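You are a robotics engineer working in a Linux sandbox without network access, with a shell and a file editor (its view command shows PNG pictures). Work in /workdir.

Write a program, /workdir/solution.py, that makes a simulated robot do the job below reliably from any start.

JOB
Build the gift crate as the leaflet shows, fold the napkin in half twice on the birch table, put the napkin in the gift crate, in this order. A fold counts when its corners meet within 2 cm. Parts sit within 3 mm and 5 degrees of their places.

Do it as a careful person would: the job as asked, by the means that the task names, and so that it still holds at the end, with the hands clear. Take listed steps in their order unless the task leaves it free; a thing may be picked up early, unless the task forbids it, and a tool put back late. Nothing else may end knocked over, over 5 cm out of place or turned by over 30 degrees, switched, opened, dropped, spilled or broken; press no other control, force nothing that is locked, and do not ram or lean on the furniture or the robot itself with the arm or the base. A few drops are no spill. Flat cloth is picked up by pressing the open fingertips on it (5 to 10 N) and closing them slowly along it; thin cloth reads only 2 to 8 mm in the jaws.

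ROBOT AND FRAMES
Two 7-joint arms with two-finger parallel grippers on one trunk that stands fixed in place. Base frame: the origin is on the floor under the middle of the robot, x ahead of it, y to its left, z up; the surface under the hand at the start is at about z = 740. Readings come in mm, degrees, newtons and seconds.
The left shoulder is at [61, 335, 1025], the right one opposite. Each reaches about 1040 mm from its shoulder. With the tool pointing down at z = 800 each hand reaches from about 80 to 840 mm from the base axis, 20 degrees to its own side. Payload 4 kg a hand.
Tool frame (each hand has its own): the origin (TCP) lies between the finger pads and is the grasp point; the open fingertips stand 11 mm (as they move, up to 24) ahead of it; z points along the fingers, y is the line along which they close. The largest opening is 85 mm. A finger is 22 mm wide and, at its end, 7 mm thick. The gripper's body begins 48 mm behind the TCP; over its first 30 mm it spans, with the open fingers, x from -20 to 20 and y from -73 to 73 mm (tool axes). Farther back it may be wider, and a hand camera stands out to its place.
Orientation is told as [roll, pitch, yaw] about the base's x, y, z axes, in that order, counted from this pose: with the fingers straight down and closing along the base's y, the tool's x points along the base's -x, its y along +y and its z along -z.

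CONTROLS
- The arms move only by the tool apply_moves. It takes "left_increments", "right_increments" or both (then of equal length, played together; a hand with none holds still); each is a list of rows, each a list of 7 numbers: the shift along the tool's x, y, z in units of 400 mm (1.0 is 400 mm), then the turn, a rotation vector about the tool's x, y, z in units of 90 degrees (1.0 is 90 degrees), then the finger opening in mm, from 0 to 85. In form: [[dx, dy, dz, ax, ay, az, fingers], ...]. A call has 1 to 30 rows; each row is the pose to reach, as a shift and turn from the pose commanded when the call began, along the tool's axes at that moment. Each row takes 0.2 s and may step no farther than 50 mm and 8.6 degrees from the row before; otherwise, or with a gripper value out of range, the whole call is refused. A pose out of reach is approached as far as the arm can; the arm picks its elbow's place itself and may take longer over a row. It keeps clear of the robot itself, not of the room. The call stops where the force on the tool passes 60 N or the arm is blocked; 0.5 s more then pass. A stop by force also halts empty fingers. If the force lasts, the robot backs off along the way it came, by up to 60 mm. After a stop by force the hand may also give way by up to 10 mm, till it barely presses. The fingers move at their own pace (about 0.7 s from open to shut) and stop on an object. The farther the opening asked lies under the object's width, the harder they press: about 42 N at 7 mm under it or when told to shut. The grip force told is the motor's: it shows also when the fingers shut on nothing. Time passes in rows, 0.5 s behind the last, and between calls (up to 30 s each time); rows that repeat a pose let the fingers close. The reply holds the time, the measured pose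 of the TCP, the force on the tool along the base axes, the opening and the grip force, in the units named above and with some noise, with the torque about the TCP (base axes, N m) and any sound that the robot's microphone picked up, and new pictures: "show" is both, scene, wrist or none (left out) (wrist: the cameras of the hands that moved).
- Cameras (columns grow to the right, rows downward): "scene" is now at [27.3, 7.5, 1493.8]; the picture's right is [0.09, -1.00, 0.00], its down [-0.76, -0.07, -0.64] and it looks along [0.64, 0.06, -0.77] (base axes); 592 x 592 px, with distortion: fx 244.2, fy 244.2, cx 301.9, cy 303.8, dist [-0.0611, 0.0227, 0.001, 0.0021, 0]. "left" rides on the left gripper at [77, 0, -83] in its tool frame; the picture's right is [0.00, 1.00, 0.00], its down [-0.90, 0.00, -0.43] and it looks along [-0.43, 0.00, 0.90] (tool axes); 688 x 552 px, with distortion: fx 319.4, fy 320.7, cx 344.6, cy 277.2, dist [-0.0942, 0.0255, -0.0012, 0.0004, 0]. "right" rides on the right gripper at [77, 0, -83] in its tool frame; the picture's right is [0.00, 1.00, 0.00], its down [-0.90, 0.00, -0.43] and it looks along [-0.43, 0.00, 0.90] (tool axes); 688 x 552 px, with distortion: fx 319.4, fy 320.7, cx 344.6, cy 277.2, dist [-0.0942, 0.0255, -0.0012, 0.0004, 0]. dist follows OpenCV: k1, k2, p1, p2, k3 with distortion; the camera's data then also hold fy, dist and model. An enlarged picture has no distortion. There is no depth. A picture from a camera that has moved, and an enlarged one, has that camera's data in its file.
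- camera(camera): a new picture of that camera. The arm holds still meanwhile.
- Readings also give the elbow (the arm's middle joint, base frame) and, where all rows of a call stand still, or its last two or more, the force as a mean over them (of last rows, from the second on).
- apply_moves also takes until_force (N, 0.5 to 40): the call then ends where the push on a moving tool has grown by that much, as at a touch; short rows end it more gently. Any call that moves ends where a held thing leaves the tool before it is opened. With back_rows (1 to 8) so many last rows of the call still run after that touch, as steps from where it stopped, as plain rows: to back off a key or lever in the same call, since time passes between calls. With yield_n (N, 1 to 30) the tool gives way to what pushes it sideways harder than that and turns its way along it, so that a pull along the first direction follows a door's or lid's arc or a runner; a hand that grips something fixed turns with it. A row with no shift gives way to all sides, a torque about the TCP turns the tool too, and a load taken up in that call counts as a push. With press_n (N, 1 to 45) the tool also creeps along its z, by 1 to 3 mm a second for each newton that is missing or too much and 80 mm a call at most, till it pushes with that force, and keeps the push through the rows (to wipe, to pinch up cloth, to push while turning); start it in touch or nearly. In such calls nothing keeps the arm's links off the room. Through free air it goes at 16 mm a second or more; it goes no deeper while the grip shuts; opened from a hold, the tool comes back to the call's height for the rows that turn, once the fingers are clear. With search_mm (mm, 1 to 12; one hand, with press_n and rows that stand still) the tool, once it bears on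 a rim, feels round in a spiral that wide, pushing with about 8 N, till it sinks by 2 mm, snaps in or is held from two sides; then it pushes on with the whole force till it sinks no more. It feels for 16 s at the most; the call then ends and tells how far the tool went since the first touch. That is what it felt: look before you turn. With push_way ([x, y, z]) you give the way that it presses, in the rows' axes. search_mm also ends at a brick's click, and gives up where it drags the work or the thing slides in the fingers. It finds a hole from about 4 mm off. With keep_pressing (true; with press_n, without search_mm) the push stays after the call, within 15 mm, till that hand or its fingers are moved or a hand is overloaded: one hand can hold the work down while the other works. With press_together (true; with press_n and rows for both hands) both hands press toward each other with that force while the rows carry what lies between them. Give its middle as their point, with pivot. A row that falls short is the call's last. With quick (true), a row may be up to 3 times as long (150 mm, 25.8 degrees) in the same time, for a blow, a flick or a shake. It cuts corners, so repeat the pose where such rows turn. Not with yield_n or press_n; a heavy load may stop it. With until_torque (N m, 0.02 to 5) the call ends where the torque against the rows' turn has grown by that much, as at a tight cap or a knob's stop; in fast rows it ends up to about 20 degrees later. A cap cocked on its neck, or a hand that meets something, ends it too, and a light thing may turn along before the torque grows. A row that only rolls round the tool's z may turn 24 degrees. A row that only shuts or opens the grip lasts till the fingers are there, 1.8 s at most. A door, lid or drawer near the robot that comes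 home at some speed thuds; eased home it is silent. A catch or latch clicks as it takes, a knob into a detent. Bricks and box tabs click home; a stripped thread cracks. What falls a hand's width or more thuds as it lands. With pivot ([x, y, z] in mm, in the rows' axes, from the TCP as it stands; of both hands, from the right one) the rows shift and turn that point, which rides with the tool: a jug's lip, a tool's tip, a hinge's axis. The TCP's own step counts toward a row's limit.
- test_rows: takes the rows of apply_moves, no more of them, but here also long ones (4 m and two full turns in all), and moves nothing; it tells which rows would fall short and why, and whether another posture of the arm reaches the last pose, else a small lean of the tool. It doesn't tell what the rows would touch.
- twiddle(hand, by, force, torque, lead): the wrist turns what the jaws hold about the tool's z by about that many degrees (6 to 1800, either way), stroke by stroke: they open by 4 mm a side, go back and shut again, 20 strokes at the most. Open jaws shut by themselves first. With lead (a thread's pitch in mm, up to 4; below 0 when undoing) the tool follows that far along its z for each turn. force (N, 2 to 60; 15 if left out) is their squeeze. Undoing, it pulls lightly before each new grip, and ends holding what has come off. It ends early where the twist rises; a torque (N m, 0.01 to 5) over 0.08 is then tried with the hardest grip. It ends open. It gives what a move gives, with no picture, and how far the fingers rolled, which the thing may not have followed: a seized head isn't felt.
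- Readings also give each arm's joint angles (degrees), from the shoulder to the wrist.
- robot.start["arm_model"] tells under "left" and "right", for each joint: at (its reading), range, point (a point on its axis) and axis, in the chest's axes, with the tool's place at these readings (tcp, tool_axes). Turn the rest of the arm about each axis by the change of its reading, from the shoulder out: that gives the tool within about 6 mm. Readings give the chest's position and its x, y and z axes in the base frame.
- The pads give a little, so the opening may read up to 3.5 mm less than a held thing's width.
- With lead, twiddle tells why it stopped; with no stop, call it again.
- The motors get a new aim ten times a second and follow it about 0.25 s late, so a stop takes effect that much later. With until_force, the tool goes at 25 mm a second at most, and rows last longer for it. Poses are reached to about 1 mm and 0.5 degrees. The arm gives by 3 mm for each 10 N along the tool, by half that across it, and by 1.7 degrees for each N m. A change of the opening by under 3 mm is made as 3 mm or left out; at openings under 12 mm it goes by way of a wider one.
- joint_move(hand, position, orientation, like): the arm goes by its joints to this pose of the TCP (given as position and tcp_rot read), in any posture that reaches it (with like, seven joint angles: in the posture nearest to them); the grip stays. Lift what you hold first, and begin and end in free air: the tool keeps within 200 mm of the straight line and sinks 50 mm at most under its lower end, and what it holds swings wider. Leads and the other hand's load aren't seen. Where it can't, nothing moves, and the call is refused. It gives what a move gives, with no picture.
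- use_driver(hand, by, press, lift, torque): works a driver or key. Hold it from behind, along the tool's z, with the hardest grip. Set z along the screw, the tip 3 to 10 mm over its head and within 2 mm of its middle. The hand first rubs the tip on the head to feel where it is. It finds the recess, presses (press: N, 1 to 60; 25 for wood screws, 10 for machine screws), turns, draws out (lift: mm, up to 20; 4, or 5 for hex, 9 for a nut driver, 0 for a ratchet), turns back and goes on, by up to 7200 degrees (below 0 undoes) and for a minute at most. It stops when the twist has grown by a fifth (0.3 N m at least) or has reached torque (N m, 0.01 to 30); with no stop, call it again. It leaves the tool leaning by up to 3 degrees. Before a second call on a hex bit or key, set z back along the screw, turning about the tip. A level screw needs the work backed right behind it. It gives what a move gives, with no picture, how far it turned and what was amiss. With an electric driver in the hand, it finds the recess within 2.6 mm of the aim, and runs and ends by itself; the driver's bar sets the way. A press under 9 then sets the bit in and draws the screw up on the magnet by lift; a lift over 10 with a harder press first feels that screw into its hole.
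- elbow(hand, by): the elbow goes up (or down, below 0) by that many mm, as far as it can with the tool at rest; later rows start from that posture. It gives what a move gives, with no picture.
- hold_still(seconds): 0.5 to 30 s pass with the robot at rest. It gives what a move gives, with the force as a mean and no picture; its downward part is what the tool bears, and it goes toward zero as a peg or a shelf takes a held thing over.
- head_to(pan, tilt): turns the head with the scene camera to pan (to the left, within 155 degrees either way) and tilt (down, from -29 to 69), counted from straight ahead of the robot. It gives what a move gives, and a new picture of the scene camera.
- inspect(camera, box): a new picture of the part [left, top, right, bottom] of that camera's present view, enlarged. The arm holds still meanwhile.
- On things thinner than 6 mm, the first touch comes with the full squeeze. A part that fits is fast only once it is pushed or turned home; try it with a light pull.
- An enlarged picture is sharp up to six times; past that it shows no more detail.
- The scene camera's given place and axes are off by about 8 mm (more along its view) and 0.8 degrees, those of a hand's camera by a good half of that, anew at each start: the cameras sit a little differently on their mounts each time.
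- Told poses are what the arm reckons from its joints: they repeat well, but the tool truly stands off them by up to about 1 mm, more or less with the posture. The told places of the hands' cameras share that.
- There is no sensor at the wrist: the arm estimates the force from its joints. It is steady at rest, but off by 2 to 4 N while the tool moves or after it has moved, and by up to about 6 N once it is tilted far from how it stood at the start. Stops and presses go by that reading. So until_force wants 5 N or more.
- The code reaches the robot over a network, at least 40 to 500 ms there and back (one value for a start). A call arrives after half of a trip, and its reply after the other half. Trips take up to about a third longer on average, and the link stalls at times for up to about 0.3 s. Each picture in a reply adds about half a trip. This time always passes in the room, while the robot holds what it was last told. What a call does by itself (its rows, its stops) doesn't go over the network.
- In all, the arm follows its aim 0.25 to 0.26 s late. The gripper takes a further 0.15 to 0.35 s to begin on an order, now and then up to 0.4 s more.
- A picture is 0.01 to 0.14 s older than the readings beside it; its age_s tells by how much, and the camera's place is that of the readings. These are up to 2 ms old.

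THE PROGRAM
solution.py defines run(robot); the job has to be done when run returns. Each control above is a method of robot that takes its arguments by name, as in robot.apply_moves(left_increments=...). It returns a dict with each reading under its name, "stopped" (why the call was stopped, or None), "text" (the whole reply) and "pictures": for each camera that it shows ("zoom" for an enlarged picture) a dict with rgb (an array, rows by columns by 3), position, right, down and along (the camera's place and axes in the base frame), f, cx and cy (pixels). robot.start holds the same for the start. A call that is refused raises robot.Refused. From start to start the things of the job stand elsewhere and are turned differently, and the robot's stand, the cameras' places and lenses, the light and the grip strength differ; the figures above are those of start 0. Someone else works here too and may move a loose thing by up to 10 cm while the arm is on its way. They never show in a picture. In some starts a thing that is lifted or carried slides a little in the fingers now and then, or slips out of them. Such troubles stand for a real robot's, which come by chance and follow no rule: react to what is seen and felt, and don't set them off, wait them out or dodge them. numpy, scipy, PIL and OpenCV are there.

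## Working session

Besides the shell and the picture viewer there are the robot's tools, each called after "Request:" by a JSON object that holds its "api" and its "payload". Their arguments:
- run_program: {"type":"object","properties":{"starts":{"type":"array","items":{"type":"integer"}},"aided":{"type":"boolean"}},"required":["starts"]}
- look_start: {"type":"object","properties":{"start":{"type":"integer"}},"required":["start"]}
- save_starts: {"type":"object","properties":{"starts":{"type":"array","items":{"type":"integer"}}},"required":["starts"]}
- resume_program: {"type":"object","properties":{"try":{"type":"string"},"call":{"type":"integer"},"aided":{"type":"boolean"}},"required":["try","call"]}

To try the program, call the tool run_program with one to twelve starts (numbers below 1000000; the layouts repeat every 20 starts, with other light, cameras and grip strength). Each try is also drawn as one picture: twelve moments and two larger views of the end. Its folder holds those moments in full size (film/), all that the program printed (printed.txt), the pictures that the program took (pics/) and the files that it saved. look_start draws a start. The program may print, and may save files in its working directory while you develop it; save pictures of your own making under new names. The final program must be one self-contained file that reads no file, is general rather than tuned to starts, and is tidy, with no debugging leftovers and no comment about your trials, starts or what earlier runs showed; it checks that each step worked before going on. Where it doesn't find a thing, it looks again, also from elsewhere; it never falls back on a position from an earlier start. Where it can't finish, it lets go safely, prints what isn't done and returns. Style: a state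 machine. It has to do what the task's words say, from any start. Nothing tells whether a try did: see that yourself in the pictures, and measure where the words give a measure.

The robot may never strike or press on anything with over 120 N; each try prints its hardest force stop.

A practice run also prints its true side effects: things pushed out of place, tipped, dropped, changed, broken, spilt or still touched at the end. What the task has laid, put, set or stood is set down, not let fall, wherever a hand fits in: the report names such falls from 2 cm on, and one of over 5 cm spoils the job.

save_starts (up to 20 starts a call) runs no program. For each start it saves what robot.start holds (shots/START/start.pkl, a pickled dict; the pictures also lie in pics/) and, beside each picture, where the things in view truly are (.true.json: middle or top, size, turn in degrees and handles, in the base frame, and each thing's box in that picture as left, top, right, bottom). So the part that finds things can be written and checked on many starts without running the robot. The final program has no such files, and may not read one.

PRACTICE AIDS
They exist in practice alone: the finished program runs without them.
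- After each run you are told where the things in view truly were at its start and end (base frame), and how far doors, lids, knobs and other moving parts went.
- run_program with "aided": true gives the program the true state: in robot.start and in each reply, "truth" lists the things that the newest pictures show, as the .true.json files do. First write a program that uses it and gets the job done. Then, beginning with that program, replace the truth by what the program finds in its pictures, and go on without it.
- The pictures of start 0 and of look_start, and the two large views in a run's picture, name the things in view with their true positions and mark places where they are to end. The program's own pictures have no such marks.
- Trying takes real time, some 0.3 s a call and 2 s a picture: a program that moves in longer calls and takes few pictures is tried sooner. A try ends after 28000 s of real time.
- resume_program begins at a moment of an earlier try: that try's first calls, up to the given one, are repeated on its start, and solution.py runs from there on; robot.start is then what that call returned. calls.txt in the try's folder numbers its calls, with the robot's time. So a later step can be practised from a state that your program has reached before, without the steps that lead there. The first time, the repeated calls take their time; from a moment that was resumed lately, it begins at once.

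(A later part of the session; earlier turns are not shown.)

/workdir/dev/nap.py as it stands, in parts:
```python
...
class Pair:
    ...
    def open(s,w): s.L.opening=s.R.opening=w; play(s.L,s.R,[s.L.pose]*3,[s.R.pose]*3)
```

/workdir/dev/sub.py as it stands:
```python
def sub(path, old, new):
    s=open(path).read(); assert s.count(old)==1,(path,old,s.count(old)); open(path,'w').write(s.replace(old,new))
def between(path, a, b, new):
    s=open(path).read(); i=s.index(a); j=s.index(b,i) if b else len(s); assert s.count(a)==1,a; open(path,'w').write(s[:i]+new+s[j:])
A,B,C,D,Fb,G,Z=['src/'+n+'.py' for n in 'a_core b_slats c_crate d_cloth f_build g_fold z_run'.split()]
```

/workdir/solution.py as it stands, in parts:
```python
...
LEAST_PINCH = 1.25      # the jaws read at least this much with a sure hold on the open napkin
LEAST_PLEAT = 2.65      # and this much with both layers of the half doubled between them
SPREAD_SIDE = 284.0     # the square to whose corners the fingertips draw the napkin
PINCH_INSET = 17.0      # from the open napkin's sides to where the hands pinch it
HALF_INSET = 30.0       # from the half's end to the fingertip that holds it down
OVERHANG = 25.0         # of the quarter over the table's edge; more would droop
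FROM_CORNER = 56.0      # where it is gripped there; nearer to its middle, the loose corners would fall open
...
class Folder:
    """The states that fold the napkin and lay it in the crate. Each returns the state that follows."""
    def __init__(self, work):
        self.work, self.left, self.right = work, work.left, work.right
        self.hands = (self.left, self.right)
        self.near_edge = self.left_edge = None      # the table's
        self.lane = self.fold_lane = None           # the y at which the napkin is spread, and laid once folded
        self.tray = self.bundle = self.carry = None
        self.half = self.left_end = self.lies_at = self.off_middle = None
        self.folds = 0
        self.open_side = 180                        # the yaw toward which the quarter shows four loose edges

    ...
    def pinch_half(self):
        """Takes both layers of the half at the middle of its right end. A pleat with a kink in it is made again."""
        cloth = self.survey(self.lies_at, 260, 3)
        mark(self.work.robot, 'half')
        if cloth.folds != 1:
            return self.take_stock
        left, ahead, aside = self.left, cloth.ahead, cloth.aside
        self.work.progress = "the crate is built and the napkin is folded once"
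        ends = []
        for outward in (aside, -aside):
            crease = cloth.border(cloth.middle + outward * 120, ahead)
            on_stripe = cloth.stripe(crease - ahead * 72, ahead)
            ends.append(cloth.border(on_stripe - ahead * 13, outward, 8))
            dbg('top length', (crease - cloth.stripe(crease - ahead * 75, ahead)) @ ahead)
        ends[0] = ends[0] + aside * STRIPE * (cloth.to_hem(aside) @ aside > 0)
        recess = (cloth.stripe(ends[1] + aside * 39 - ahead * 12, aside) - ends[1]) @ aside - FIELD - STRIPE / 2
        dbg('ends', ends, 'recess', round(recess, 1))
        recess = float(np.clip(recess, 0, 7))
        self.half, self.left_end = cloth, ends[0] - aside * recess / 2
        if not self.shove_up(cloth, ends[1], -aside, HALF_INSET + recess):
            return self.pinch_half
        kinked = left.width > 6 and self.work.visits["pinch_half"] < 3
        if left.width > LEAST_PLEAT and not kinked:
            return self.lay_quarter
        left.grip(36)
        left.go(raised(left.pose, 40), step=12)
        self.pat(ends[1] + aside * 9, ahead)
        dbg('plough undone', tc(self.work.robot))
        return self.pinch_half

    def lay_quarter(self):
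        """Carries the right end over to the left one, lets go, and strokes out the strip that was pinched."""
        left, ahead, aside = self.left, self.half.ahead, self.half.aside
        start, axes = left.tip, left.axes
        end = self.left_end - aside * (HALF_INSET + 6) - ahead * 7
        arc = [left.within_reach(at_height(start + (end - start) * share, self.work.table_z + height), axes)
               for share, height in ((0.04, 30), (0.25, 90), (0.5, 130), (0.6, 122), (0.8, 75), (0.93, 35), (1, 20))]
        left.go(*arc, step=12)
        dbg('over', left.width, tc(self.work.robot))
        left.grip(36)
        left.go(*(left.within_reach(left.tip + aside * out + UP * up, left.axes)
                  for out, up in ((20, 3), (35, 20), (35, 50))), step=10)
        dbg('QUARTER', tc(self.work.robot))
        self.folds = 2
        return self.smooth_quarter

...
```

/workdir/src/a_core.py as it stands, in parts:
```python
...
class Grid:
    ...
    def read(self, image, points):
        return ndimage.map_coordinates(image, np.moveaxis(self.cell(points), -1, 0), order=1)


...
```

Request:
{"api": "run_program", "payload": {"starts": [347,348,356,358,362,371,407,319,322,333,314,366], "aided": true}}

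```text
start 347: the program ran to its end; ended at 730 s after 354 calls; force stops 0; side effects: none; picture: runs/144_start347/film.png
truly, at the start (base frame, mm): gift crate middle [413.0, -169.0, 770.0], turned -100.0 degrees; purple slat middle [248.0, -468.0, 752.0], turned -90.0 degrees; purple slat middle [284.0, -470.0, 752.0], turned -90.0 degrees; orange slat middle [461.0, -468.0, 752.0], turned -90.0 degrees; orange slat middle [497.0, -470.0, 752.0], turned -90.0 degrees; purple slat middle [324.0, -441.0, 752.0], turned 91.0 degrees; purple slat middle [355.0, -468.0, 752.0], turned -90.0 degrees; orange slat middle [698.0, -494.0, 744.0], turned 104.0 degrees; orange slat middle [541.0, -529.0, 752.0], turned 93.0 degrees; purple slat middle [390.0, -470.0, 752.0], turned -90.0 degrees; purple slat middle [426.0, -472.0, 752.0], turned -90.0 degrees; napkin middle [675.0, 279.0, 759.0], its own corners [[599.0, 372.0, 745.0], [594.0, 191.0, 756.0], [748.0, 182.0, 745.0], [759.0, 363.0, 745.0]], 30% lying open; birch table top [498.0, -50.0, 740.0], turned -90.0 degrees; gift crate top [413.0, -169.0, 751.0], turned -100.0 degrees; slat board middle [408.0, -470.0, 744.0], turned -90.0 degrees; crate leaflet middle [667.0, -96.0, 873.0], turned -91.0 degrees
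truly, at the end (base frame, mm): gift crate middle [413.0, -169.0, 770.0], turned -100.0 degrees; purple slat middle [248.0, -468.0, 752.0], turned -90.0 degrees; purple slat middle [284.0, -470.0, 752.0], turned -90.0 degrees; orange slat middle [461.0, -468.0, 752.0], turned -90.0 degrees; orange slat middle [497.0, -470.0, 752.0], turned -90.0 degrees; purple slat middle [324.0, -441.0, 752.0], turned 91.0 degrees; purple slat middle [355.0, -468.0, 752.0], turned -90.0 degrees; orange slat middle [698.0, -494.0, 744.0], turned 104.0 degrees; orange slat middle [541.0, -529.0, 752.0], turned 93.0 degrees; purple slat middle [390.0, -470.0, 752.0], turned -90.0 degrees; purple slat middle [426.0, -472.0, 752.0], turned -90.0 degrees; napkin middle [397.0, 211.0, 742.0], its own corners [[325.0, 372.0, 741.0], [319.0, 59.0, 741.0], [322.0, 50.0, 741.0], [323.0, 369.0, 741.0]], 52% lying open; birch table top [498.0, -50.0, 740.0], turned -90.0 degrees; gift crate top [413.0, -169.0, 751.0], turned -100.0 degrees; slat board middle [408.0, -470.0, 744.0], turned -90.0 degrees; napkin tray middle [676.0, 278.0, 748.0], turned -91.0 degrees

start 348: the program ran to its end; ended at 783 s after 349 calls; force stops 0; side effects: none; picture: runs/144_start348/film.png
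truly, at the start (base frame, mm): gift crate middle [404.0, -46.0, 770.0], turned -92.0 degrees; purple slat middle [237.0, -272.0, 752.0], turned 94.0 degrees; purple slat middle [284.0, -320.0, 752.0], turned -90.0 degrees; orange slat middle [461.0, -318.0, 752.0], turned -90.0 degrees; orange slat middle [497.0, -320.0, 752.0], turned -90.0 degrees; purple slat middle [319.0, -322.0, 752.0], turned -90.0 degrees; purple slat middle [355.0, -318.0, 752.0], turned -90.0 degrees; orange slat middle [532.0, -322.0, 752.0], turned -90.0 degrees; orange slat middle [707.0, -321.0, 744.0], turned -62.0 degrees; purple slat middle [390.0, -320.0, 752.0], turned -90.0 degrees; purple slat middle [426.0, -322.0, 752.0], turned -90.0 degrees; napkin middle [657.0, 411.0, 759.0], its own corners [[566.0, 489.0, 745.0], [593.0, 310.0, 756.0], [746.0, 328.0, 745.0], [724.0, 508.0, 745.0]], 30% lying open; birch table top [498.0, 100.0, 740.0], turned -90.0 degrees; gift crate top [404.0, -46.0, 751.0], turned -92.0 degrees; crate leaflet middle [666.0, 60.0, 873.0], turned -91.0 degrees; slat board middle [408.0, -320.0, 744.0], turned -90.0 degrees
truly, at the end (base frame, mm): gift crate middle [404.0, -46.0, 770.0], turned -92.0 degrees; purple slat middle [237.0, -272.0, 752.0], turned 94.0 degrees; purple slat middle [284.0, -320.0, 752.0], turned -90.0 degrees; orange slat middle [461.0, -318.0, 752.0], turned -90.0 degrees; orange slat middle [497.0, -320.0, 752.0], turned -90.0 degrees; purple slat middle [319.0, -322.0, 752.0], turned -90.0 degrees; purple slat middle [355.0, -318.0, 752.0], turned -90.0 degrees; orange slat middle [532.0, -322.0, 752.0], turned -90.0 degrees; orange slat middle [707.0, -321.0, 744.0], turned -62.0 degrees; purple slat middle [390.0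, -320.0, 752.0], turned -90.0 degrees; purple slat middle [426.0, -322.0, 752.0], turned -90.0 degrees; napkin middle [400.0, 254.0, 742.0], its own corners [[321.0, 412.0, 742.0], [328.0, 97.0, 741.0], [339.0, 94.0, 741.0], [322.0, 413.0, 741.0]], 50% lying open; birch table top [498.0, 100.0, 740.0], turned -90.0 degrees; gift crate top [404.0, -46.0, 751.0], turned -92.0 degrees; slat board middle [408.0, -320.0, 744.0], turned -90.0 degrees; crate leaflet middle [666.0, 60.0, 873.0], turned -91.0 degrees

start 356: the program ran to its end; ended at 655 s after 372 calls; force stops 0; side effects: none; picture: runs/144_start356/film.png
truly, at the start (base frame, mm): gift crate middle [396.0, -196.0, 770.0], turned -86.0 degrees; purple slat middle [248.0, -468.0, 752.0], turned -90.0 degrees; purple slat middle [284.0, -470.0, 752.0], turned -90.0 degrees; orange slat middle [461.0, -468.0, 752.0], turned -90.0 degrees; orange slat middle [497.0, -470.0, 752.0], turned -90.0 degrees; purple slat middle [319.0, -472.0, 752.0], turned -90.0 degrees; purple slat middle [355.0, -468.0, 752.0], turned -90.0 degrees; orange slat middle [532.0, -472.0, 752.0], turned -90.0 degrees; orange slat middle [643.0, -469.0, 749.0], turned 128.0 degrees; purple slat middle [390.0, -470.0, 752.0], turned -90.0 degrees; purple slat middle [426.0, -472.0, 752.0], turned -90.0 degrees; napkin middle [638.0, 325.0, 759.0], its own corners [[566.0, 421.0, 745.0], [554.0, 240.0, 756.0], [708.0, 225.0, 745.0], [725.0, 406.0, 745.0]], 30% lying open; birch table top [498.0, -50.0, 740.0], turned -90.0 degrees; gift crate top [396.0, -196.0, 751.0], turned -86.0 degrees; crate leaflet middle [657.0, -97.0, 873.0], turned -94.0 degrees; slat board middle [408.0, -470.0, 744.0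], turned -90.0 degrees
truly, at the end (base frame, mm): gift crate middle [396.0, -196.0, 770.0], turned -86.0 degrees; purple slat middle [248.0, -468.0, 752.0], turned -90.0 degrees; purple slat middle [284.0, -470.0, 752.0], turned -90.0 degrees; orange slat middle [461.0, -468.0, 752.0], turned -90.0 degrees; orange slat middle [497.0, -470.0, 752.0], turned -90.0 degrees; purple slat middle [319.0, -472.0, 752.0], turned -90.0 degrees; purple slat middle [355.0, -468.0, 752.0], turned -90.0 degrees; orange slat middle [532.0, -472.0, 752.0], turned -90.0 degrees; orange slat middle [643.0, -469.0, 749.0], turned 128.0 degrees; purple slat middle [390.0, -470.0, 752.0], turned -90.0 degrees; purple slat middle [426.0, -472.0, 752.0], turned -90.0 degrees; napkin middle [399.0, 190.0, 742.0], its own corners [[319.0, 345.0, 749.0], [329.0, 31.0, 741.0], [332.0, 28.0, 741.0], [320.0, 347.0, 741.0]], 50% lying open; birch table top [498.0, -50.0, 740.0], turned -90.0 degrees; gift crate top [396.0, -196.0, 751.0], turned -86.0 degrees; slat board middle [408.0, -470.0, 744.0], turned -90.0 degrees; napkin tray middle [639.0, 324.0, 748.0], turned -93.0 degrees

start 358: the program ran to its end; ended at 724 s after 366 calls; force stops 0; side effects: none; picture: runs/144_start358/film.png
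truly, at the start (base frame, mm): gift crate middle [508.0, -194.0, 770.0], turned -94.0 degrees; purple slat middle [347.0, -391.0, 752.0], turned 92.0 degrees; purple slat middle [384.0, -470.0, 752.0], turned -90.0 degrees; orange slat middle [561.0, -468.0, 752.0], turned -90.0 degrees; orange slat middle [597.0, -470.0, 752.0], turned -90.0 degrees; purple slat middle [419.0, -472.0, 752.0], turned -90.0 degrees; purple slat middle [455.0, -468.0, 752.0], turned -90.0 degrees; orange slat middle [632.0, -472.0, 752.0], turned -90.0 degrees; orange slat middle [668.0, -468.0, 752.0], turned -90.0 degrees; purple slat middle [490.0, -470.0, 752.0], turned -90.0 degrees; purple slat middle [526.0, -472.0, 752.0], turned -90.0 degrees; napkin middle [756.0, 280.0, 759.0], its own corners [[660.0, 352.0, 745.0], [700.0, 174.0, 756.0], [851.0, 204.0, 745.0], [817.0, 382.0, 745.0]], 30% lying open; birch table top [598.0, -50.0, 740.0], turned -90.0 degrees; gift crate top [508.0, -194.0, 751.0], turned -94.0 degrees; slat board middle [508.0, -470.0, 744.0], turned -90.0 degrees; crate leaflet middle [766.0, -102.0, 873.0], turned -94.0 degrees
truly, at the end (base frame, mm): gift crate middle [508.0, -194.0, 770.0], turned -94.0 degrees; purple slat middle [347.0, -391.0, 752.0], turned 92.0 degrees; purple slat middle [384.0, -470.0, 752.0], turned -90.0 degrees; orange slat middle [561.0, -468.0, 752.0], turned -90.0 degrees; orange slat middle [597.0, -470.0, 752.0], turned -90.0 degrees; purple slat middle [419.0, -472.0, 752.0], turned -90.0 degrees; purple slat middle [455.0, -468.0, 752.0], turned -90.0 degrees; orange slat middle [632.0, -472.0, 752.0], turned -90.0 degrees; orange slat middle [668.0, -468.0, 752.0], turned -90.0 degrees; purple slat middle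 [490.0, -470.0, 752.0], turned -90.0 degrees; purple slat middle [526.0, -472.0, 752.0], turned -90.0 degrees; napkin middle [506.0, 208.0, 743.0], its own corners [[431.0, 364.0, 742.0], [438.0, 50.0, 741.0], [441.0, 53.0, 741.0], [428.0, 368.0, 742.0]], 49% lying open; birch table top [598.0, -50.0, 740.0], turned -90.0 degrees; gift crate top [508.0, -194.0, 751.0], turned -94.0 degrees; slat board middle [508.0, -470.0, 744.0], turned -90.0 degrees; napkin tray middle [758.0, 279.0, 748.0], turned -76.0 degrees

start 362: the program ran to its end; ended at 765 s after 367 calls; force stops 0; side effects: none; picture: runs/144_start362/film.png
truly, at the start (base frame, mm): gift crate middle [412.0, -24.0, 770.0], turned -102.0 degrees; purple slat middle [248.0, -318.0, 752.0], turned -90.0 degrees; purple slat middle [284.0, -320.0, 752.0], turned -90.0 degrees; orange slat middle [461.0, -318.0, 752.0], turned -90.0 degrees; orange slat middle [673.0, -325.0, 744.0], turned 87.0 degrees; purple slat middle [319.0, -322.0, 752.0], turned -90.0 degrees; purple slat middle [355.0, -318.0, 752.0], turned -90.0 degrees; orange slat middle [532.0, -322.0, 752.0], turned -90.0 degrees; orange slat middle [568.0, -318.0, 752.0], turned -90.0 degrees; purple slat middle [390.0, -320.0, 752.0], turned -90.0 degrees; purple slat middle [426.0, -322.0, 752.0], turned -90.0 degrees; napkin middle [661.0, 436.0, 759.0], its own corners [[597.0, 538.0, 745.0], [570.0, 358.0, 756.0], [722.0, 331.0, 745.0], [754.0, 509.0, 745.0]], 30% lying open; birch table top [498.0, 100.0, 740.0], turned -90.0 degrees; gift crate top [412.0, -24.0, 751.0], turned -102.0 degrees; crate leaflet middle [676.0, 55.0, 873.0], turned -90.0 degrees; slat board middle [408.0, -320.0, 744.0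], turned -90.0 degrees
truly, at the end (base frame, mm): gift crate middle [412.0, -24.0, 770.0], turned -102.0 degrees; purple slat middle [248.0, -318.0, 752.0], turned -90.0 degrees; purple slat middle [284.0, -320.0, 752.0], turned -90.0 degrees; orange slat middle [461.0, -318.0, 752.0], turned -90.0 degrees; orange slat middle [673.0, -325.0, 744.0], turned 87.0 degrees; purple slat middle [319.0, -322.0, 752.0], turned -90.0 degrees; purple slat middle [355.0, -318.0, 752.0], turned -90.0 degrees; orange slat middle [532.0, -322.0, 752.0], turned -90.0 degrees; orange slat middle [568.0, -318.0, 752.0], turned -90.0 degrees; purple slat middle [390.0, -320.0, 752.0], turned -90.0 degrees; purple slat middle [426.0, -322.0, 752.0], turned -90.0 degrees; napkin middle [395.0, 293.0, 742.0], its own corners [[317.0, 449.0, 744.0], [329.0, 133.0, 741.0], [332.0, 134.0, 741.0], [321.0, 453.0, 742.0]], 50% lying open; birch table top [498.0, 100.0, 740.0], turned -90.0 degrees; gift crate top [412.0, -24.0, 751.0], turned -102.0 degrees; slat board middle [408.0, -320.0, 744.0], turned -90.0 degrees; napkin tray middle [662.0, 435.0, 748.0], turned -98.0 degrees

start 371: the program ran to its end; ended at 705 s after 366 calls; force stops 0; side effects: none; picture: runs/144_start371/film.png
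truly, at the start (base frame, mm): gift crate middle [453.0, -188.0, 770.0], turned -94.0 degrees; purple slat middle [292.0, -409.0, 752.0], turned -93.0 degrees; purple slat middle [334.0, -470.0, 752.0], turned -90.0 degrees; orange slat middle [511.0, -468.0, 752.0], turned -90.0 degrees; orange slat middle [547.0, -470.0, 752.0], turned -90.0 degrees; purple slat middle [365.0, -517.0, 752.0], turned 89.0 degrees; purple slat middle [405.0, -468.0, 752.0], turned -90.0 degrees; orange slat middle [582.0, -472.0, 752.0], turned -90.0 degrees; orange slat middle [708.0, -471.0, 744.0], turned 117.0 degrees; purple slat middle [440.0, -470.0, 752.0], turned -90.0 degrees; purple slat middle [476.0, -472.0, 752.0], turned -90.0 degrees; napkin middle [658.0, 317.0, 759.0], its own corners [[584.0, 412.0, 745.0], [576.0, 230.0, 756.0], [730.0, 219.0, 745.0], [743.0, 400.0, 745.0]], 30% lying open; birch table top [548.0, -50.0, 740.0], turned -90.0 degrees; gift crate top [453.0, -188.0, 751.0], turned -94.0 degrees; slat board middle [458.0, -470.0, 744.0], turned -90.0 degrees; crate leaflet middle [698.0, -108.0, 873.0], turned -89.0 degrees
truly, at the end (base frame, mm): gift crate middle [453.0, -188.0, 770.0], turned -94.0 degrees; purple slat middle [292.0, -409.0, 752.0], turned -93.0 degrees; purple slat middle [334.0, -470.0, 752.0], turned -90.0 degrees; orange slat middle [511.0, -468.0, 752.0], turned -90.0 degrees; orange slat middle [547.0, -470.0, 752.0], turned -90.0 degrees; purple slat middle [365.0, -517.0, 752.0], turned 89.0 degrees; purple slat middle [405.0, -468.0, 752.0], turned -90.0 degrees; orange slat middle [582.0, -472.0, 752.0], turned -90.0 degrees; orange slat middle [708.0, -471.0, 744.0], turned 117.0 degrees; purple slat middle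 [440.0, -470.0, 752.0], turned -90.0 degrees; purple slat middle [476.0, -472.0, 752.0], turned -90.0 degrees; napkin middle [449.0, 201.0, 742.0], its own corners [[368.0, 359.0, 741.0], [379.0, 45.0, 742.0], [380.0, 45.0, 741.0], [373.0, 361.0, 741.0]], 50% lying open; birch table top [548.0, -50.0, 740.0], turned -90.0 degrees; gift crate top [453.0, -188.0, 751.0], turned -94.0 degrees; slat board middle [458.0, -470.0, 744.0], turned -90.0 degrees; napkin tray middle [659.0, 316.0, 748.0], turned -92.0 degrees

start 407: the program ran to its end; ended at 708 s after 350 calls; force stops 0; side effects: none; picture: runs/144_start407/film.png
truly, at the start (base frame, mm): gift crate middle [413.0, -169.0, 770.0], turned -100.0 degrees; purple slat middle [248.0, -468.0, 752.0], turned -90.0 degrees; purple slat middle [284.0, -470.0, 752.0], turned -90.0 degrees; orange slat middle [461.0, -468.0, 752.0], turned -90.0 degrees; orange slat middle [497.0, -470.0, 752.0], turned -90.0 degrees; purple slat middle [324.0, -441.0, 752.0], turned 91.0 degrees; purple slat middle [355.0, -468.0, 752.0], turned -90.0 degrees; orange slat middle [698.0, -494.0, 744.0], turned 104.0 degrees; orange slat middle [541.0, -529.0, 752.0], turned 93.0 degrees; purple slat middle [390.0, -470.0, 752.0], turned -90.0 degrees; purple slat middle [426.0, -472.0, 752.0], turned -90.0 degrees; napkin middle [675.0, 279.0, 759.0], its own corners [[600.0, 372.0, 745.0], [594.0, 191.0, 756.0], [748.0, 181.0, 745.0], [759.0, 362.0, 745.0]], 30% lying open; birch table top [498.0, -50.0, 740.0], turned -90.0 degrees; gift crate top [413.0, -169.0, 751.0], turned -100.0 degrees; slat board middle [408.0, -470.0, 744.0], turned -90.0 degrees; crate leaflet middle [667.0, -97.0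, 873.0], turned -91.0 degrees
truly, at the end (base frame, mm): gift crate middle [413.0, -169.0, 770.0], turned -100.0 degrees; purple slat middle [248.0, -468.0, 752.0], turned -90.0 degrees; purple slat middle [284.0, -470.0, 752.0], turned -90.0 degrees; orange slat middle [461.0, -468.0, 752.0], turned -90.0 degrees; orange slat middle [497.0, -470.0, 752.0], turned -90.0 degrees; purple slat middle [324.0, -441.0, 752.0], turned 91.0 degrees; purple slat middle [355.0, -468.0, 752.0], turned -90.0 degrees; orange slat middle [698.0, -494.0, 744.0], turned 104.0 degrees; orange slat middle [541.0, -529.0, 752.0], turned 93.0 degrees; purple slat middle [390.0, -470.0, 752.0], turned -90.0 degrees; purple slat middle [426.0, -472.0, 752.0], turned -90.0 degrees; napkin middle [401.0, 196.0, 742.0], its own corners [[323.0, 356.0, 741.0], [329.0, 40.0, 741.0], [333.0, 35.0, 741.0], [322.0, 354.0, 741.0]], 51% lying open; birch table top [498.0, -50.0, 740.0], turned -90.0 degrees; gift crate top [413.0, -169.0, 751.0], turned -100.0 degrees; slat board middle [408.0, -470.0, 744.0], turned -90.0 degrees; napkin tray middle [676.0, 278.0, 748.0], turned -91.0 degrees

start 319: the program ran to its end; ended at 692 s after 362 calls; force stops 0; side effects: none; picture: runs/144_start319/film.png
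truly, at the start (base frame, mm): gift crate middle [451.0, -59.0, 770.0], turned -77.0 degrees; purple slat middle [298.0, -368.0, 752.0], turned -90.0 degrees; purple slat middle [334.0, -370.0, 752.0], turned -90.0 degrees; orange slat middle [511.0, -368.0, 752.0], turned -90.0 degrees; orange slat middle [547.0, -370.0, 752.0], turned -90.0 degrees; purple slat middle [369.0, -372.0, 752.0], turned -90.0 degrees; purple slat middle [405.0, -368.0, 752.0], turned -90.0 degrees; orange slat middle [739.0, -351.0, 744.0], turned 67.0 degrees; orange slat middle [602.0, -467.0, 752.0], turned 78.0 degrees; purple slat middle [440.0, -370.0, 752.0], turned -90.0 degrees; purple slat middle [476.0, -372.0, 752.0], turned -90.0 degrees; napkin middle [723.0, 342.0, 759.0], its own corners [[662.0, 445.0, 745.0], [630.0, 266.0, 756.0], [782.0, 235.0, 745.0], [818.0, 413.0, 745.0]], 30% lying open; birch table top [548.0, 50.0, 740.0], turned -90.0 degrees; gift crate top [451.0, -59.0, 751.0], turned -77.0 degrees; slat board middle [458.0, -370.0, 744.0], turned -90.0 degrees; crate leaflet middle [713.0, -3.0, 873.0], turned -87.0 degrees
truly, at the end (base frame, mm): gift crate middle [451.0, -59.0, 770.0], turned -77.0 degrees; purple slat middle [298.0, -368.0, 752.0], turned -90.0 degrees; purple slat middle [334.0, -370.0, 752.0], turned -90.0 degrees; orange slat middle [511.0, -368.0, 752.0], turned -90.0 degrees; orange slat middle [547.0, -370.0, 752.0], turned -90.0 degrees; purple slat middle [369.0, -372.0, 752.0], turned -90.0 degrees; purple slat middle [405.0, -368.0, 752.0], turned -90.0 degrees; orange slat middle [739.0, -351.0, 744.0], turned 67.0 degrees; orange slat middle [602.0, -467.0, 752.0], turned 78.0 degrees; purple slat middle [440.0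, -370.0, 752.0], turned -90.0 degrees; purple slat middle [476.0, -372.0, 752.0], turned -90.0 degrees; napkin middle [449.0, 261.0, 742.0], its own corners [[369.0, 417.0, 742.0], [376.0, 104.0, 741.0], [378.0, 102.0, 741.0], [373.0, 420.0, 741.0]], 50% lying open; birch table top [548.0, 50.0, 740.0], turned -90.0 degrees; gift crate top [451.0, -59.0, 751.0], turned -77.0 degrees; slat board middle [458.0, -370.0, 744.0], turned -90.0 degrees; napkin tray middle [724.0, 341.0, 748.0], turned -99.0 degrees

start 322: the program ran to its end; ended at 670 s after 369 calls; force stops 0; side effects: none; picture: runs/144_start322/film.png
truly, at the start (base frame, mm): gift crate middle [412.0, -24.0, 770.0], turned -102.0 degrees; purple slat middle [248.0, -318.0, 752.0], turned -90.0 degrees; purple slat middle [284.0, -320.0, 752.0], turned -90.0 degrees; orange slat middle [461.0, -318.0, 752.0], turned -90.0 degrees; orange slat middle [673.0, -325.0, 744.0], turned 87.0 degrees; purple slat middle [319.0, -322.0, 752.0], turned -90.0 degrees; purple slat middle [355.0, -318.0, 752.0], turned -90.0 degrees; orange slat middle [532.0, -322.0, 752.0], turned -90.0 degrees; orange slat middle [568.0, -318.0, 752.0], turned -90.0 degrees; purple slat middle [390.0, -320.0, 752.0], turned -90.0 degrees; purple slat middle [426.0, -322.0, 752.0], turned -90.0 degrees; napkin middle [661.0, 436.0, 759.0], its own corners [[597.0, 538.0, 745.0], [570.0, 358.0, 756.0], [722.0, 331.0, 745.0], [754.0, 509.0, 745.0]], 30% lying open; birch table top [498.0, 100.0, 740.0], turned -90.0 degrees; gift crate top [412.0, -24.0, 751.0], turned -102.0 degrees; crate leaflet middle [676.0, 55.0, 873.0], turned -90.0 degrees; slat board middle [408.0, -320.0, 744.0],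 turned -90.0 degrees
truly, at the end (base frame, mm): gift crate middle [337.0, -9.0, 770.0], turned -102.0 degrees; purple slat middle [248.0, -318.0, 752.0], turned -90.0 degrees; purple slat middle [284.0, -320.0, 752.0], turned -90.0 degrees; orange slat middle [461.0, -318.0, 752.0], turned -90.0 degrees; orange slat middle [673.0, -325.0, 744.0], turned 87.0 degrees; purple slat middle [319.0, -322.0, 752.0], turned -90.0 degrees; purple slat middle [355.0, -318.0, 752.0], turned -90.0 degrees; orange slat middle [532.0, -322.0, 752.0], turned -90.0 degrees; orange slat middle [568.0, -318.0, 752.0], turned -90.0 degrees; purple slat middle [390.0, -320.0, 752.0], turned -90.0 degrees; purple slat middle [426.0, -322.0, 752.0], turned -90.0 degrees; napkin middle [386.0, 299.0, 742.0], its own corners [[308.0, 457.0, 743.0], [318.0, 142.0, 741.0], [322.0, 137.0, 741.0], [310.0, 456.0, 742.0]], 50% lying open; birch table top [498.0, 100.0, 740.0], turned -90.0 degrees; gift crate top [337.0, -9.0, 751.0], turned -102.0 degrees; slat board middle [408.0, -320.0, 744.0], turned -90.0 degrees; napkin tray middle [662.0, 435.0, 748.0], turned -98.0 degrees

start 333: the program ran to its end; ended at 710 s after 363 calls; force stops 0; side effects: none; picture: runs/144_start333/film.png
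truly, at the start (base frame, mm): gift crate middle [437.0, -53.0, 770.0], turned -92.0 degrees; purple slat middle [298.0, -445.0, 752.0], turned -91.0 degrees; purple slat middle [334.0, -370.0, 752.0], turned -90.0 degrees; orange slat middle [511.0, -368.0, 752.0], turned -90.0 degrees; orange slat middle [547.0, -370.0, 752.0], turned -90.0 degrees; purple slat middle [369.0, -372.0, 752.0], turned -90.0 degrees; purple slat middle [405.0, -368.0, 752.0], turned -90.0 degrees; orange slat middle [582.0, -372.0, 752.0], turned -90.0 degrees; orange slat middle [626.0, -350.0, 752.0], turned 93.0 degrees; purple slat middle [440.0, -370.0, 752.0], turned -90.0 degrees; purple slat middle [476.0, -372.0, 752.0], turned -90.0 degrees; napkin middle [700.0, 406.0, 759.0], its own corners [[664.0, 521.0, 745.0], [593.0, 354.0, 756.0], [733.0, 289.0, 745.0], [809.0, 453.0, 745.0]], 30% lying open; birch table top [548.0, 50.0, 740.0], turned -90.0 degrees; gift crate top [437.0, -53.0, 751.0], turned -92.0 degrees; crate leaflet middle [714.0, 4.0, 873.0], turned -93.0 degrees; slat board middle [458.0, -370.0, 744.0], turned -90.0 degrees
truly, at the end (base frame, mm): gift crate middle [437.0, -53.0, 770.0], turned -92.0 degrees; purple slat middle [298.0, -445.0, 752.0], turned -91.0 degrees; purple slat middle [334.0, -370.0, 752.0], turned -90.0 degrees; orange slat middle [511.0, -368.0, 752.0], turned -90.0 degrees; orange slat middle [547.0, -370.0, 752.0], turned -90.0 degrees; purple slat middle [369.0, -372.0, 752.0], turned -90.0 degrees; purple slat middle [405.0, -368.0, 752.0], turned -90.0 degrees; orange slat middle [582.0, -372.0, 752.0], turned -90.0 degrees; orange slat middle [626.0, -350.0, 752.0], turned 93.0 degrees; purple slat middle [440.0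, -370.0, 752.0], turned -90.0 degrees; purple slat middle [476.0, -372.0, 752.0], turned -90.0 degrees; napkin middle [449.0, 246.0, 742.0], its own corners [[367.0, 404.0, 743.0], [379.0, 89.0, 741.0], [380.0, 85.0, 741.0], [371.0, 403.0, 741.0]], 51% lying open; birch table top [548.0, 50.0, 740.0], turned -90.0 degrees; gift crate top [437.0, -53.0, 751.0], turned -92.0 degrees; slat board middle [458.0, -370.0, 744.0], turned -90.0 degrees; napkin tray middle [701.0, 405.0, 748.0], turned -112.0 degrees

start 314: the program ran to its end; ended at 655 s after 353 calls; force stops 0; side effects: none; picture: runs/144_start314/film.png
truly, at the start (base frame, mm): gift crate middle [502.0, -185.0, 770.0], turned -80.0 degrees; purple slat middle [348.0, -468.0, 752.0], turned -90.0 degrees; purple slat middle [384.0, -470.0, 752.0], turned -90.0 degrees; orange slat middle [561.0, -468.0, 752.0], turned -90.0 degrees; orange slat middle [597.0, -470.0, 752.0], turned -90.0 degrees; purple slat middle [419.0, -472.0, 752.0], turned -90.0 degrees; purple slat middle [455.0, -468.0, 752.0], turned -90.0 degrees; orange slat middle [733.0, -479.0, 744.0], turned -98.0 degrees; orange slat middle [668.0, -468.0, 752.0], turned -90.0 degrees; purple slat middle [490.0, -470.0, 752.0], turned -90.0 degrees; purple slat middle [526.0, -472.0, 752.0], turned -90.0 degrees; napkin middle [757.0, 267.0, 759.0], its own corners [[659.0, 336.0, 745.0], [704.0, 160.0, 756.0], [855.0, 194.0, 745.0], [815.0, 371.0, 745.0]], 30% lying open; birch table top [598.0, -50.0, 740.0], turned -90.0 degrees; gift crate top [502.0, -185.0, 751.0], turned -80.0 degrees; slat board middle [508.0, -470.0, 744.0], turned -90.0 degrees; crate leaflet middle [766.0, -105.0, 873.0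], turned -91.0 degrees
truly, at the end (base frame, mm): gift crate middle [502.0, -185.0, 770.0], turned -80.0 degrees; purple slat middle [348.0, -468.0, 752.0], turned -90.0 degrees; purple slat middle [384.0, -470.0, 752.0], turned -90.0 degrees; orange slat middle [561.0, -468.0, 752.0], turned -90.0 degrees; orange slat middle [597.0, -470.0, 752.0], turned -90.0 degrees; purple slat middle [419.0, -472.0, 752.0], turned -90.0 degrees; purple slat middle [455.0, -468.0, 752.0], turned -90.0 degrees; orange slat middle [733.0, -479.0, 744.0], turned -98.0 degrees; orange slat middle [668.0, -468.0, 752.0], turned -90.0 degrees; purple slat middle [490.0, -470.0, 752.0], turned -90.0 degrees; purple slat middle [526.0, -472.0, 752.0], turned -90.0 degrees; napkin middle [497.0, 195.0, 742.0], its own corners [[417.0, 355.0, 742.0], [426.0, 38.0, 741.0], [433.0, 33.0, 741.0], [420.0, 353.0, 741.0]], 51% lying open; birch table top [598.0, -50.0, 740.0], turned -90.0 degrees; gift crate top [502.0, -185.0, 751.0], turned -80.0 degrees; slat board middle [508.0, -470.0, 744.0], turned -90.0 degrees; napkin tray middle [759.0, 267.0, 748.0], turned -75.0 degrees

start 366: the program ran to its end; ended at 649 s after 361 calls; force stops 0; side effects: none; picture: runs/144_start366/film.png
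truly, at the start (base frame, mm): gift crate middle [388.0, -170.0, 770.0], turned -110.0 degrees; purple slat middle [224.0, -502.0, 744.0], turned 88.0 degrees; purple slat middle [284.0, -470.0, 752.0], turned -90.0 degrees; orange slat middle [461.0, -468.0, 752.0], turned -90.0 degrees; orange slat middle [497.0, -470.0, 752.0], turned -90.0 degrees; purple slat middle [319.0, -472.0, 752.0], turned -90.0 degrees; purple slat middle [355.0, -468.0, 752.0], turned -90.0 degrees; orange slat middle [532.0, -472.0, 752.0], turned -90.0 degrees; orange slat middle [700.0, -472.0, 744.0], turned 117.0 degrees; purple slat middle [390.0, -470.0, 752.0], turned -90.0 degrees; purple slat middle [426.0, -472.0, 752.0], turned -90.0 degrees; napkin middle [656.0, 244.0, 759.0], its own corners [[577.0, 334.0, 745.0], [578.0, 152.0, 756.0], [732.0, 149.0, 745.0], [737.0, 330.0, 745.0]], 30% lying open; birch table top [498.0, -50.0, 740.0], turned -90.0 degrees; gift crate top [388.0, -170.0, 751.0], turned -110.0 degrees; slat board middle [408.0, -470.0, 744.0], turned -90.0 degrees; crate leaflet middle [677.0, -93.0, 873.0], turned -89.0 degrees
truly, at the end (base frame, mm): gift crate middle [388.0, -170.0, 770.0], turned -110.0 degrees; purple slat middle [224.0, -502.0, 744.0], turned 88.0 degrees; purple slat middle [284.0, -470.0, 752.0], turned -90.0 degrees; orange slat middle [461.0, -468.0, 752.0], turned -90.0 degrees; orange slat middle [497.0, -470.0, 752.0], turned -90.0 degrees; purple slat middle [319.0, -472.0, 752.0], turned -90.0 degrees; purple slat middle [355.0, -468.0, 752.0], turned -90.0 degrees; orange slat middle [532.0, -472.0, 752.0], turned -90.0 degrees; orange slat middle [700.0, -472.0, 744.0], turned 117.0 degrees; purple slat middle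 [390.0, -470.0, 752.0], turned -90.0 degrees; purple slat middle [426.0, -472.0, 752.0], turned -90.0 degrees; napkin middle [397.0, 209.0, 742.0], its own corners [[324.0, 369.0, 742.0], [318.0, 56.0, 741.0], [320.0, 55.0, 741.0], [328.0, 371.0, 741.0]], 50% lying open; birch table top [498.0, -50.0, 740.0], turned -90.0 degrees; gift crate top [388.0, -170.0, 751.0], turned -110.0 degrees; slat board middle [408.0, -470.0, 744.0], turned -90.0 degrees; napkin tray middle [657.0, 242.0, 748.0], turned -89.0 degrees
```

```bash
cd /workdir; python3 - <<'F'
import glob,re,collections
D=collections.defaultdict(list); E=collections.defaultdict(list)
for f in sorted(glob.glob('runs/144_*/log.txt')):
    L=open(f).read()
    S=re.findall(r'SHOVE (\S+) (\S+)',L)
    print(f[9:17],' '.join(f'{a}:{b}' for a,b in S))
    for i,(a,b) in enumerate(S):
        D[a].append(float(b))
        if i and float(S[i-1][1])>6: E[a].append(float(b))
for k,v in D.items(): print(k,len(v),'thick',sum(x>6 for x in v),'thin',sum(x<=2.65 for x in v),sorted(v),'| after thick',E[k])
F
```

```text
start314 base:8.0 o-7:8.8 yaw12:2.7 in-6:2.7 base:6.8 o+7:7.7 in+7:7.7 o-7:6.8 yaw12:2.7 in-6:7.1
start319 base:3.5 in+7:3.5 o-7:3.5 yaw12:3.9 in-6:3.9 base:4.3 o+7:7.4 in+7:3.1 o-7:4.7 yaw12:3.9
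start322 base:4.0 o-7:9.2 yaw12:4.0 in-6:2.9 base:8.4 o+7:8.8 in+7:8.8 o-7:3.5 yaw12:9.7 in-6:3.3
start333 base:8.0 in+7:8.4 o-7:8.4 yaw12:2.8 in-6:2.8 base:7.6 o+7:7.6 in+7:6.8 o-7:2.8 yaw12:2.8
start347 base:2.7 in+7:9.0 o-7:9.0 yaw12:2.7 in-6:3.1 base:3.1 o+7:10.5 in+7:9.4 o-7:9.0 yaw12:2.7
start348 base:3.1 o-7:3.1 yaw12:3.1 in-6:3.6 base:3.6 o+7:3.1 in+7:3.6 o-7:4.0 yaw12:4.0 in-6:4.0
start356 base:3.2 in-6:3.6 base:3.2 o+7:6.8 in+7:8.8 o-7:2.8 yaw12:3.2 in-6:3.2 base:4.4 o+7:7.2
start358 base:4.0 o+7:2.8 in+7:3.2 o-7:3.6 yaw12:3.2 in-6:3.2 base:3.6 o+7:2.8 in+7:3.6 o-7:3.2
start362 base:3.1 o-7:3.6 yaw12:7.3 in-6:3.6 base:7.5 o+7:6.8 in+7:2.9 o-7:3.9 yaw12:3.6 in-6:2.3
start366 base:4.8 o+7:4.4 in+7:2.8 o-7:4.4 yaw12:5.3 in-6:3.7 base:3.7 o+7:3.7 in+7:8.5 o-7:4.8
start371 base:5.2 base:4.4 o+7:6.4 in+7:6.4 o-7:3.6 yaw12:3.6 in-6:3.2 base:3.6 o+7:6.0 in+7:3.2
start407 base:8.1 in+7:4.5 o-7:8.1 yaw12:9.6 in-6:3.6 base:2.7 o+7:2.4 in+7:9.3 o-7:6.0 yaw12:8.7
base 26 thick 7 thin 0 [2.7, 2.7, 3.1, 3.1, 3.1, 3.2, 3.2, 3.5, 3.6, 3.6, 3.6, 3.7, 4.0, 4.0, 4.3, 4.4, 4.4, 4.8, 5.2, 6.8, 7.5, 7.6, 8.0, 8.0, 8.1, 8.4] | after thick []
o-7 22 thick 7 thin 0 [2.8, 2.8, 3.1, 3.2, 3.5, 3.5, 3.6, 3.6, 3.6, 3.9, 4.0, 4.4, 4.7, 4.8, 6.0, 6.8, 8.1, 8.4, 8.8, 9.0, 9.0, 9.2] | after thick [8.8, 6.8, 3.5, 8.4, 2.8, 9.0, 9.0, 2.8, 4.8, 3.6, 6.0]
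yaw12 20 thick 4 thin 0 [2.7, 2.7, 2.7, 2.7, 2.8, 2.8, 3.1, 3.2, 3.2, 3.6, 3.6, 3.9, 3.9, 4.0, 4.0, 5.3, 7.3, 8.7, 9.6, 9.7] | after thick [2.7, 2.7, 4.0, 2.8, 2.7, 2.7, 9.6]
in-6 17 thick 1 thin 1 [2.3, 2.7, 2.8, 2.9, 3.1, 3.2, 3.2, 3.2, 3.3, 3.6, 3.6, 3.6, 3.6, 3.7, 3.9, 4.0, 7.1] | after thick [3.3, 3.6, 3.6]
o+7 16 thick 9 thin 1 [2.4, 2.8, 2.8, 3.1, 3.7, 4.4, 6.0, 6.4, 6.8, 6.8, 7.2, 7.4, 7.6, 7.7, 8.8, 10.5] | after thick [7.7, 8.8, 7.6, 6.8]
in+7 19 thick 10 thin 0 [2.8, 2.9, 3.1, 3.2, 3.2, 3.5, 3.6, 3.6, 4.5, 6.4, 6.8, 7.7, 8.4, 8.5, 8.8, 8.8, 9.0, 9.3, 9.4] | after thick [7.7, 3.1, 8.8, 8.4, 6.8, 9.4, 8.8, 2.9, 6.4, 4.5]
```

```bash
cd /workdir && for r in 138 140 143; do bash dev/seq $r | awk '{print $1, $(NF-3),$(NF-2),$(NF-1),$NF}' | tr '\n' '|'; echo; done; python3 - <<'F'
exec(open('dev/sub.py').read())
sub(G,'''LEAST_PLEAT = 2.65      # and this much with both layers of the half doubled between them
''','''LEAST_PLEAT = 2.65      # and this much with both layers of the half doubled between them
MOST_PLEAT = 6.0        # over this, a kink props them open
''')
sub(G,'''HALF_INSET = 30.0       # from the half's end to the fingertip that holds it down
''','''HALF_INSET = 30.0       # from the half's end to the fingertip that holds it down, at the most
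''')
sub(G,'''        self.folds = 0
        self.open_side''','''        self.folds, self.inset = 0, HALF_INSET
        self.open_side''')
sub(G,'''        """Takes both layers of the half at the middle of its right end. A pleat with a kink in it is made again."""''',
'''        """Takes both layers of the half at the middle of its right end. A kinked pleat is made again, narrower."""''')
sub(G,'''-aside, HALF_INSET + recess):''','''-aside, self.inset + recess):''')
sub(G,'''        kinked = left.width > 6 and self.work.visits["pinch_half"] < 3
        if left.width > LEAST_PLEAT and not kinked:
            return self.lay_quarter
''','''        if LEAST_PLEAT < left.width < MOST_PLEAT:
            return self.lay_quarter
        self.inset = max(self.inset - 6, 21) if left.width > LEAST_PLEAT else min(self.inset + 3, HALF_INSET)
''')
sub(G,'''aside * (HALF_INSET + 6)''','''aside * (self.inset + 6)''')
F
n=$(grep -n "^LAYOUTS" runs/139_start347/solution.py | cut -d: -f1); tail -n +$n runs/139_start347/solution.py | grep -v "^ORDER" > dev/e75.py; cat >> dev/e75.py <<'F'
ORDER=list(range(20)); VARS=[{}]
_in=Folder.__init__
def _init(self,work): _in(self,work); self.inset=24.0
Folder.__init__=_init
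Folder.take_stock=lambda self: None
F
bash dev/mk e75
```

```text
316 all=27 all=16 all=21 all=17|317 all=14 all=14 all=15 all=20|318 all=383 all=383 all=375 all=382|319 all=15 all=15 all=14 all=14|320 all=15 all=12 all=11 all=25|321 all=17 all=10 all=13 all=11|322 all=156 all=156 all=161 all=156|323 all=17 all=10 all=10 all=14|332 all=16 all=10 all=10 all=10|333 all=12 all=11 all=11 all=16|335 all=16 all=12 all=10 all=11|336 spread_neaall=226 all=226 all=270 all=237|
362 all=15 all=8 all=11 all=12|363 all=10 all=10 all=11 all=14|364 all=15 all=13 all=13 all=16|365 all=18 all=14 all=16 all=14|366 all=10 all=9 all=10 all=16|367 all=13 all=8 all=9 all=11|368 all=17 all=8 all=7 all=10|369 all=15 all=11 all=13 all=9|370 all=16 all=14 all=14 all=11|371 all=321 all=321 all=320 all=321|376 all=17 all=12 all=13 all=11|378 all=17 all=15 all=26 all=16|
403 all=28 all=16 all=17 all=17|404 all=14 all=12 all=14 all=13|405 all=19 all=14 all=18 all=15|407 all=340 all=340 all=331 all=344|408 all=17 all=11 all=16 all=15|409 all=13 all=12 all=12 all=12|410 all=24 all=10 all=19 all=14|416 all=20 all=17 all=19 all=17|421 all=17 all=11 all=12 all=12|426 all=19 all=17 all=19 all=20|435 all=14 all=11 all=20 all=13|439 all=11 all=9 all=11 all=10|
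```

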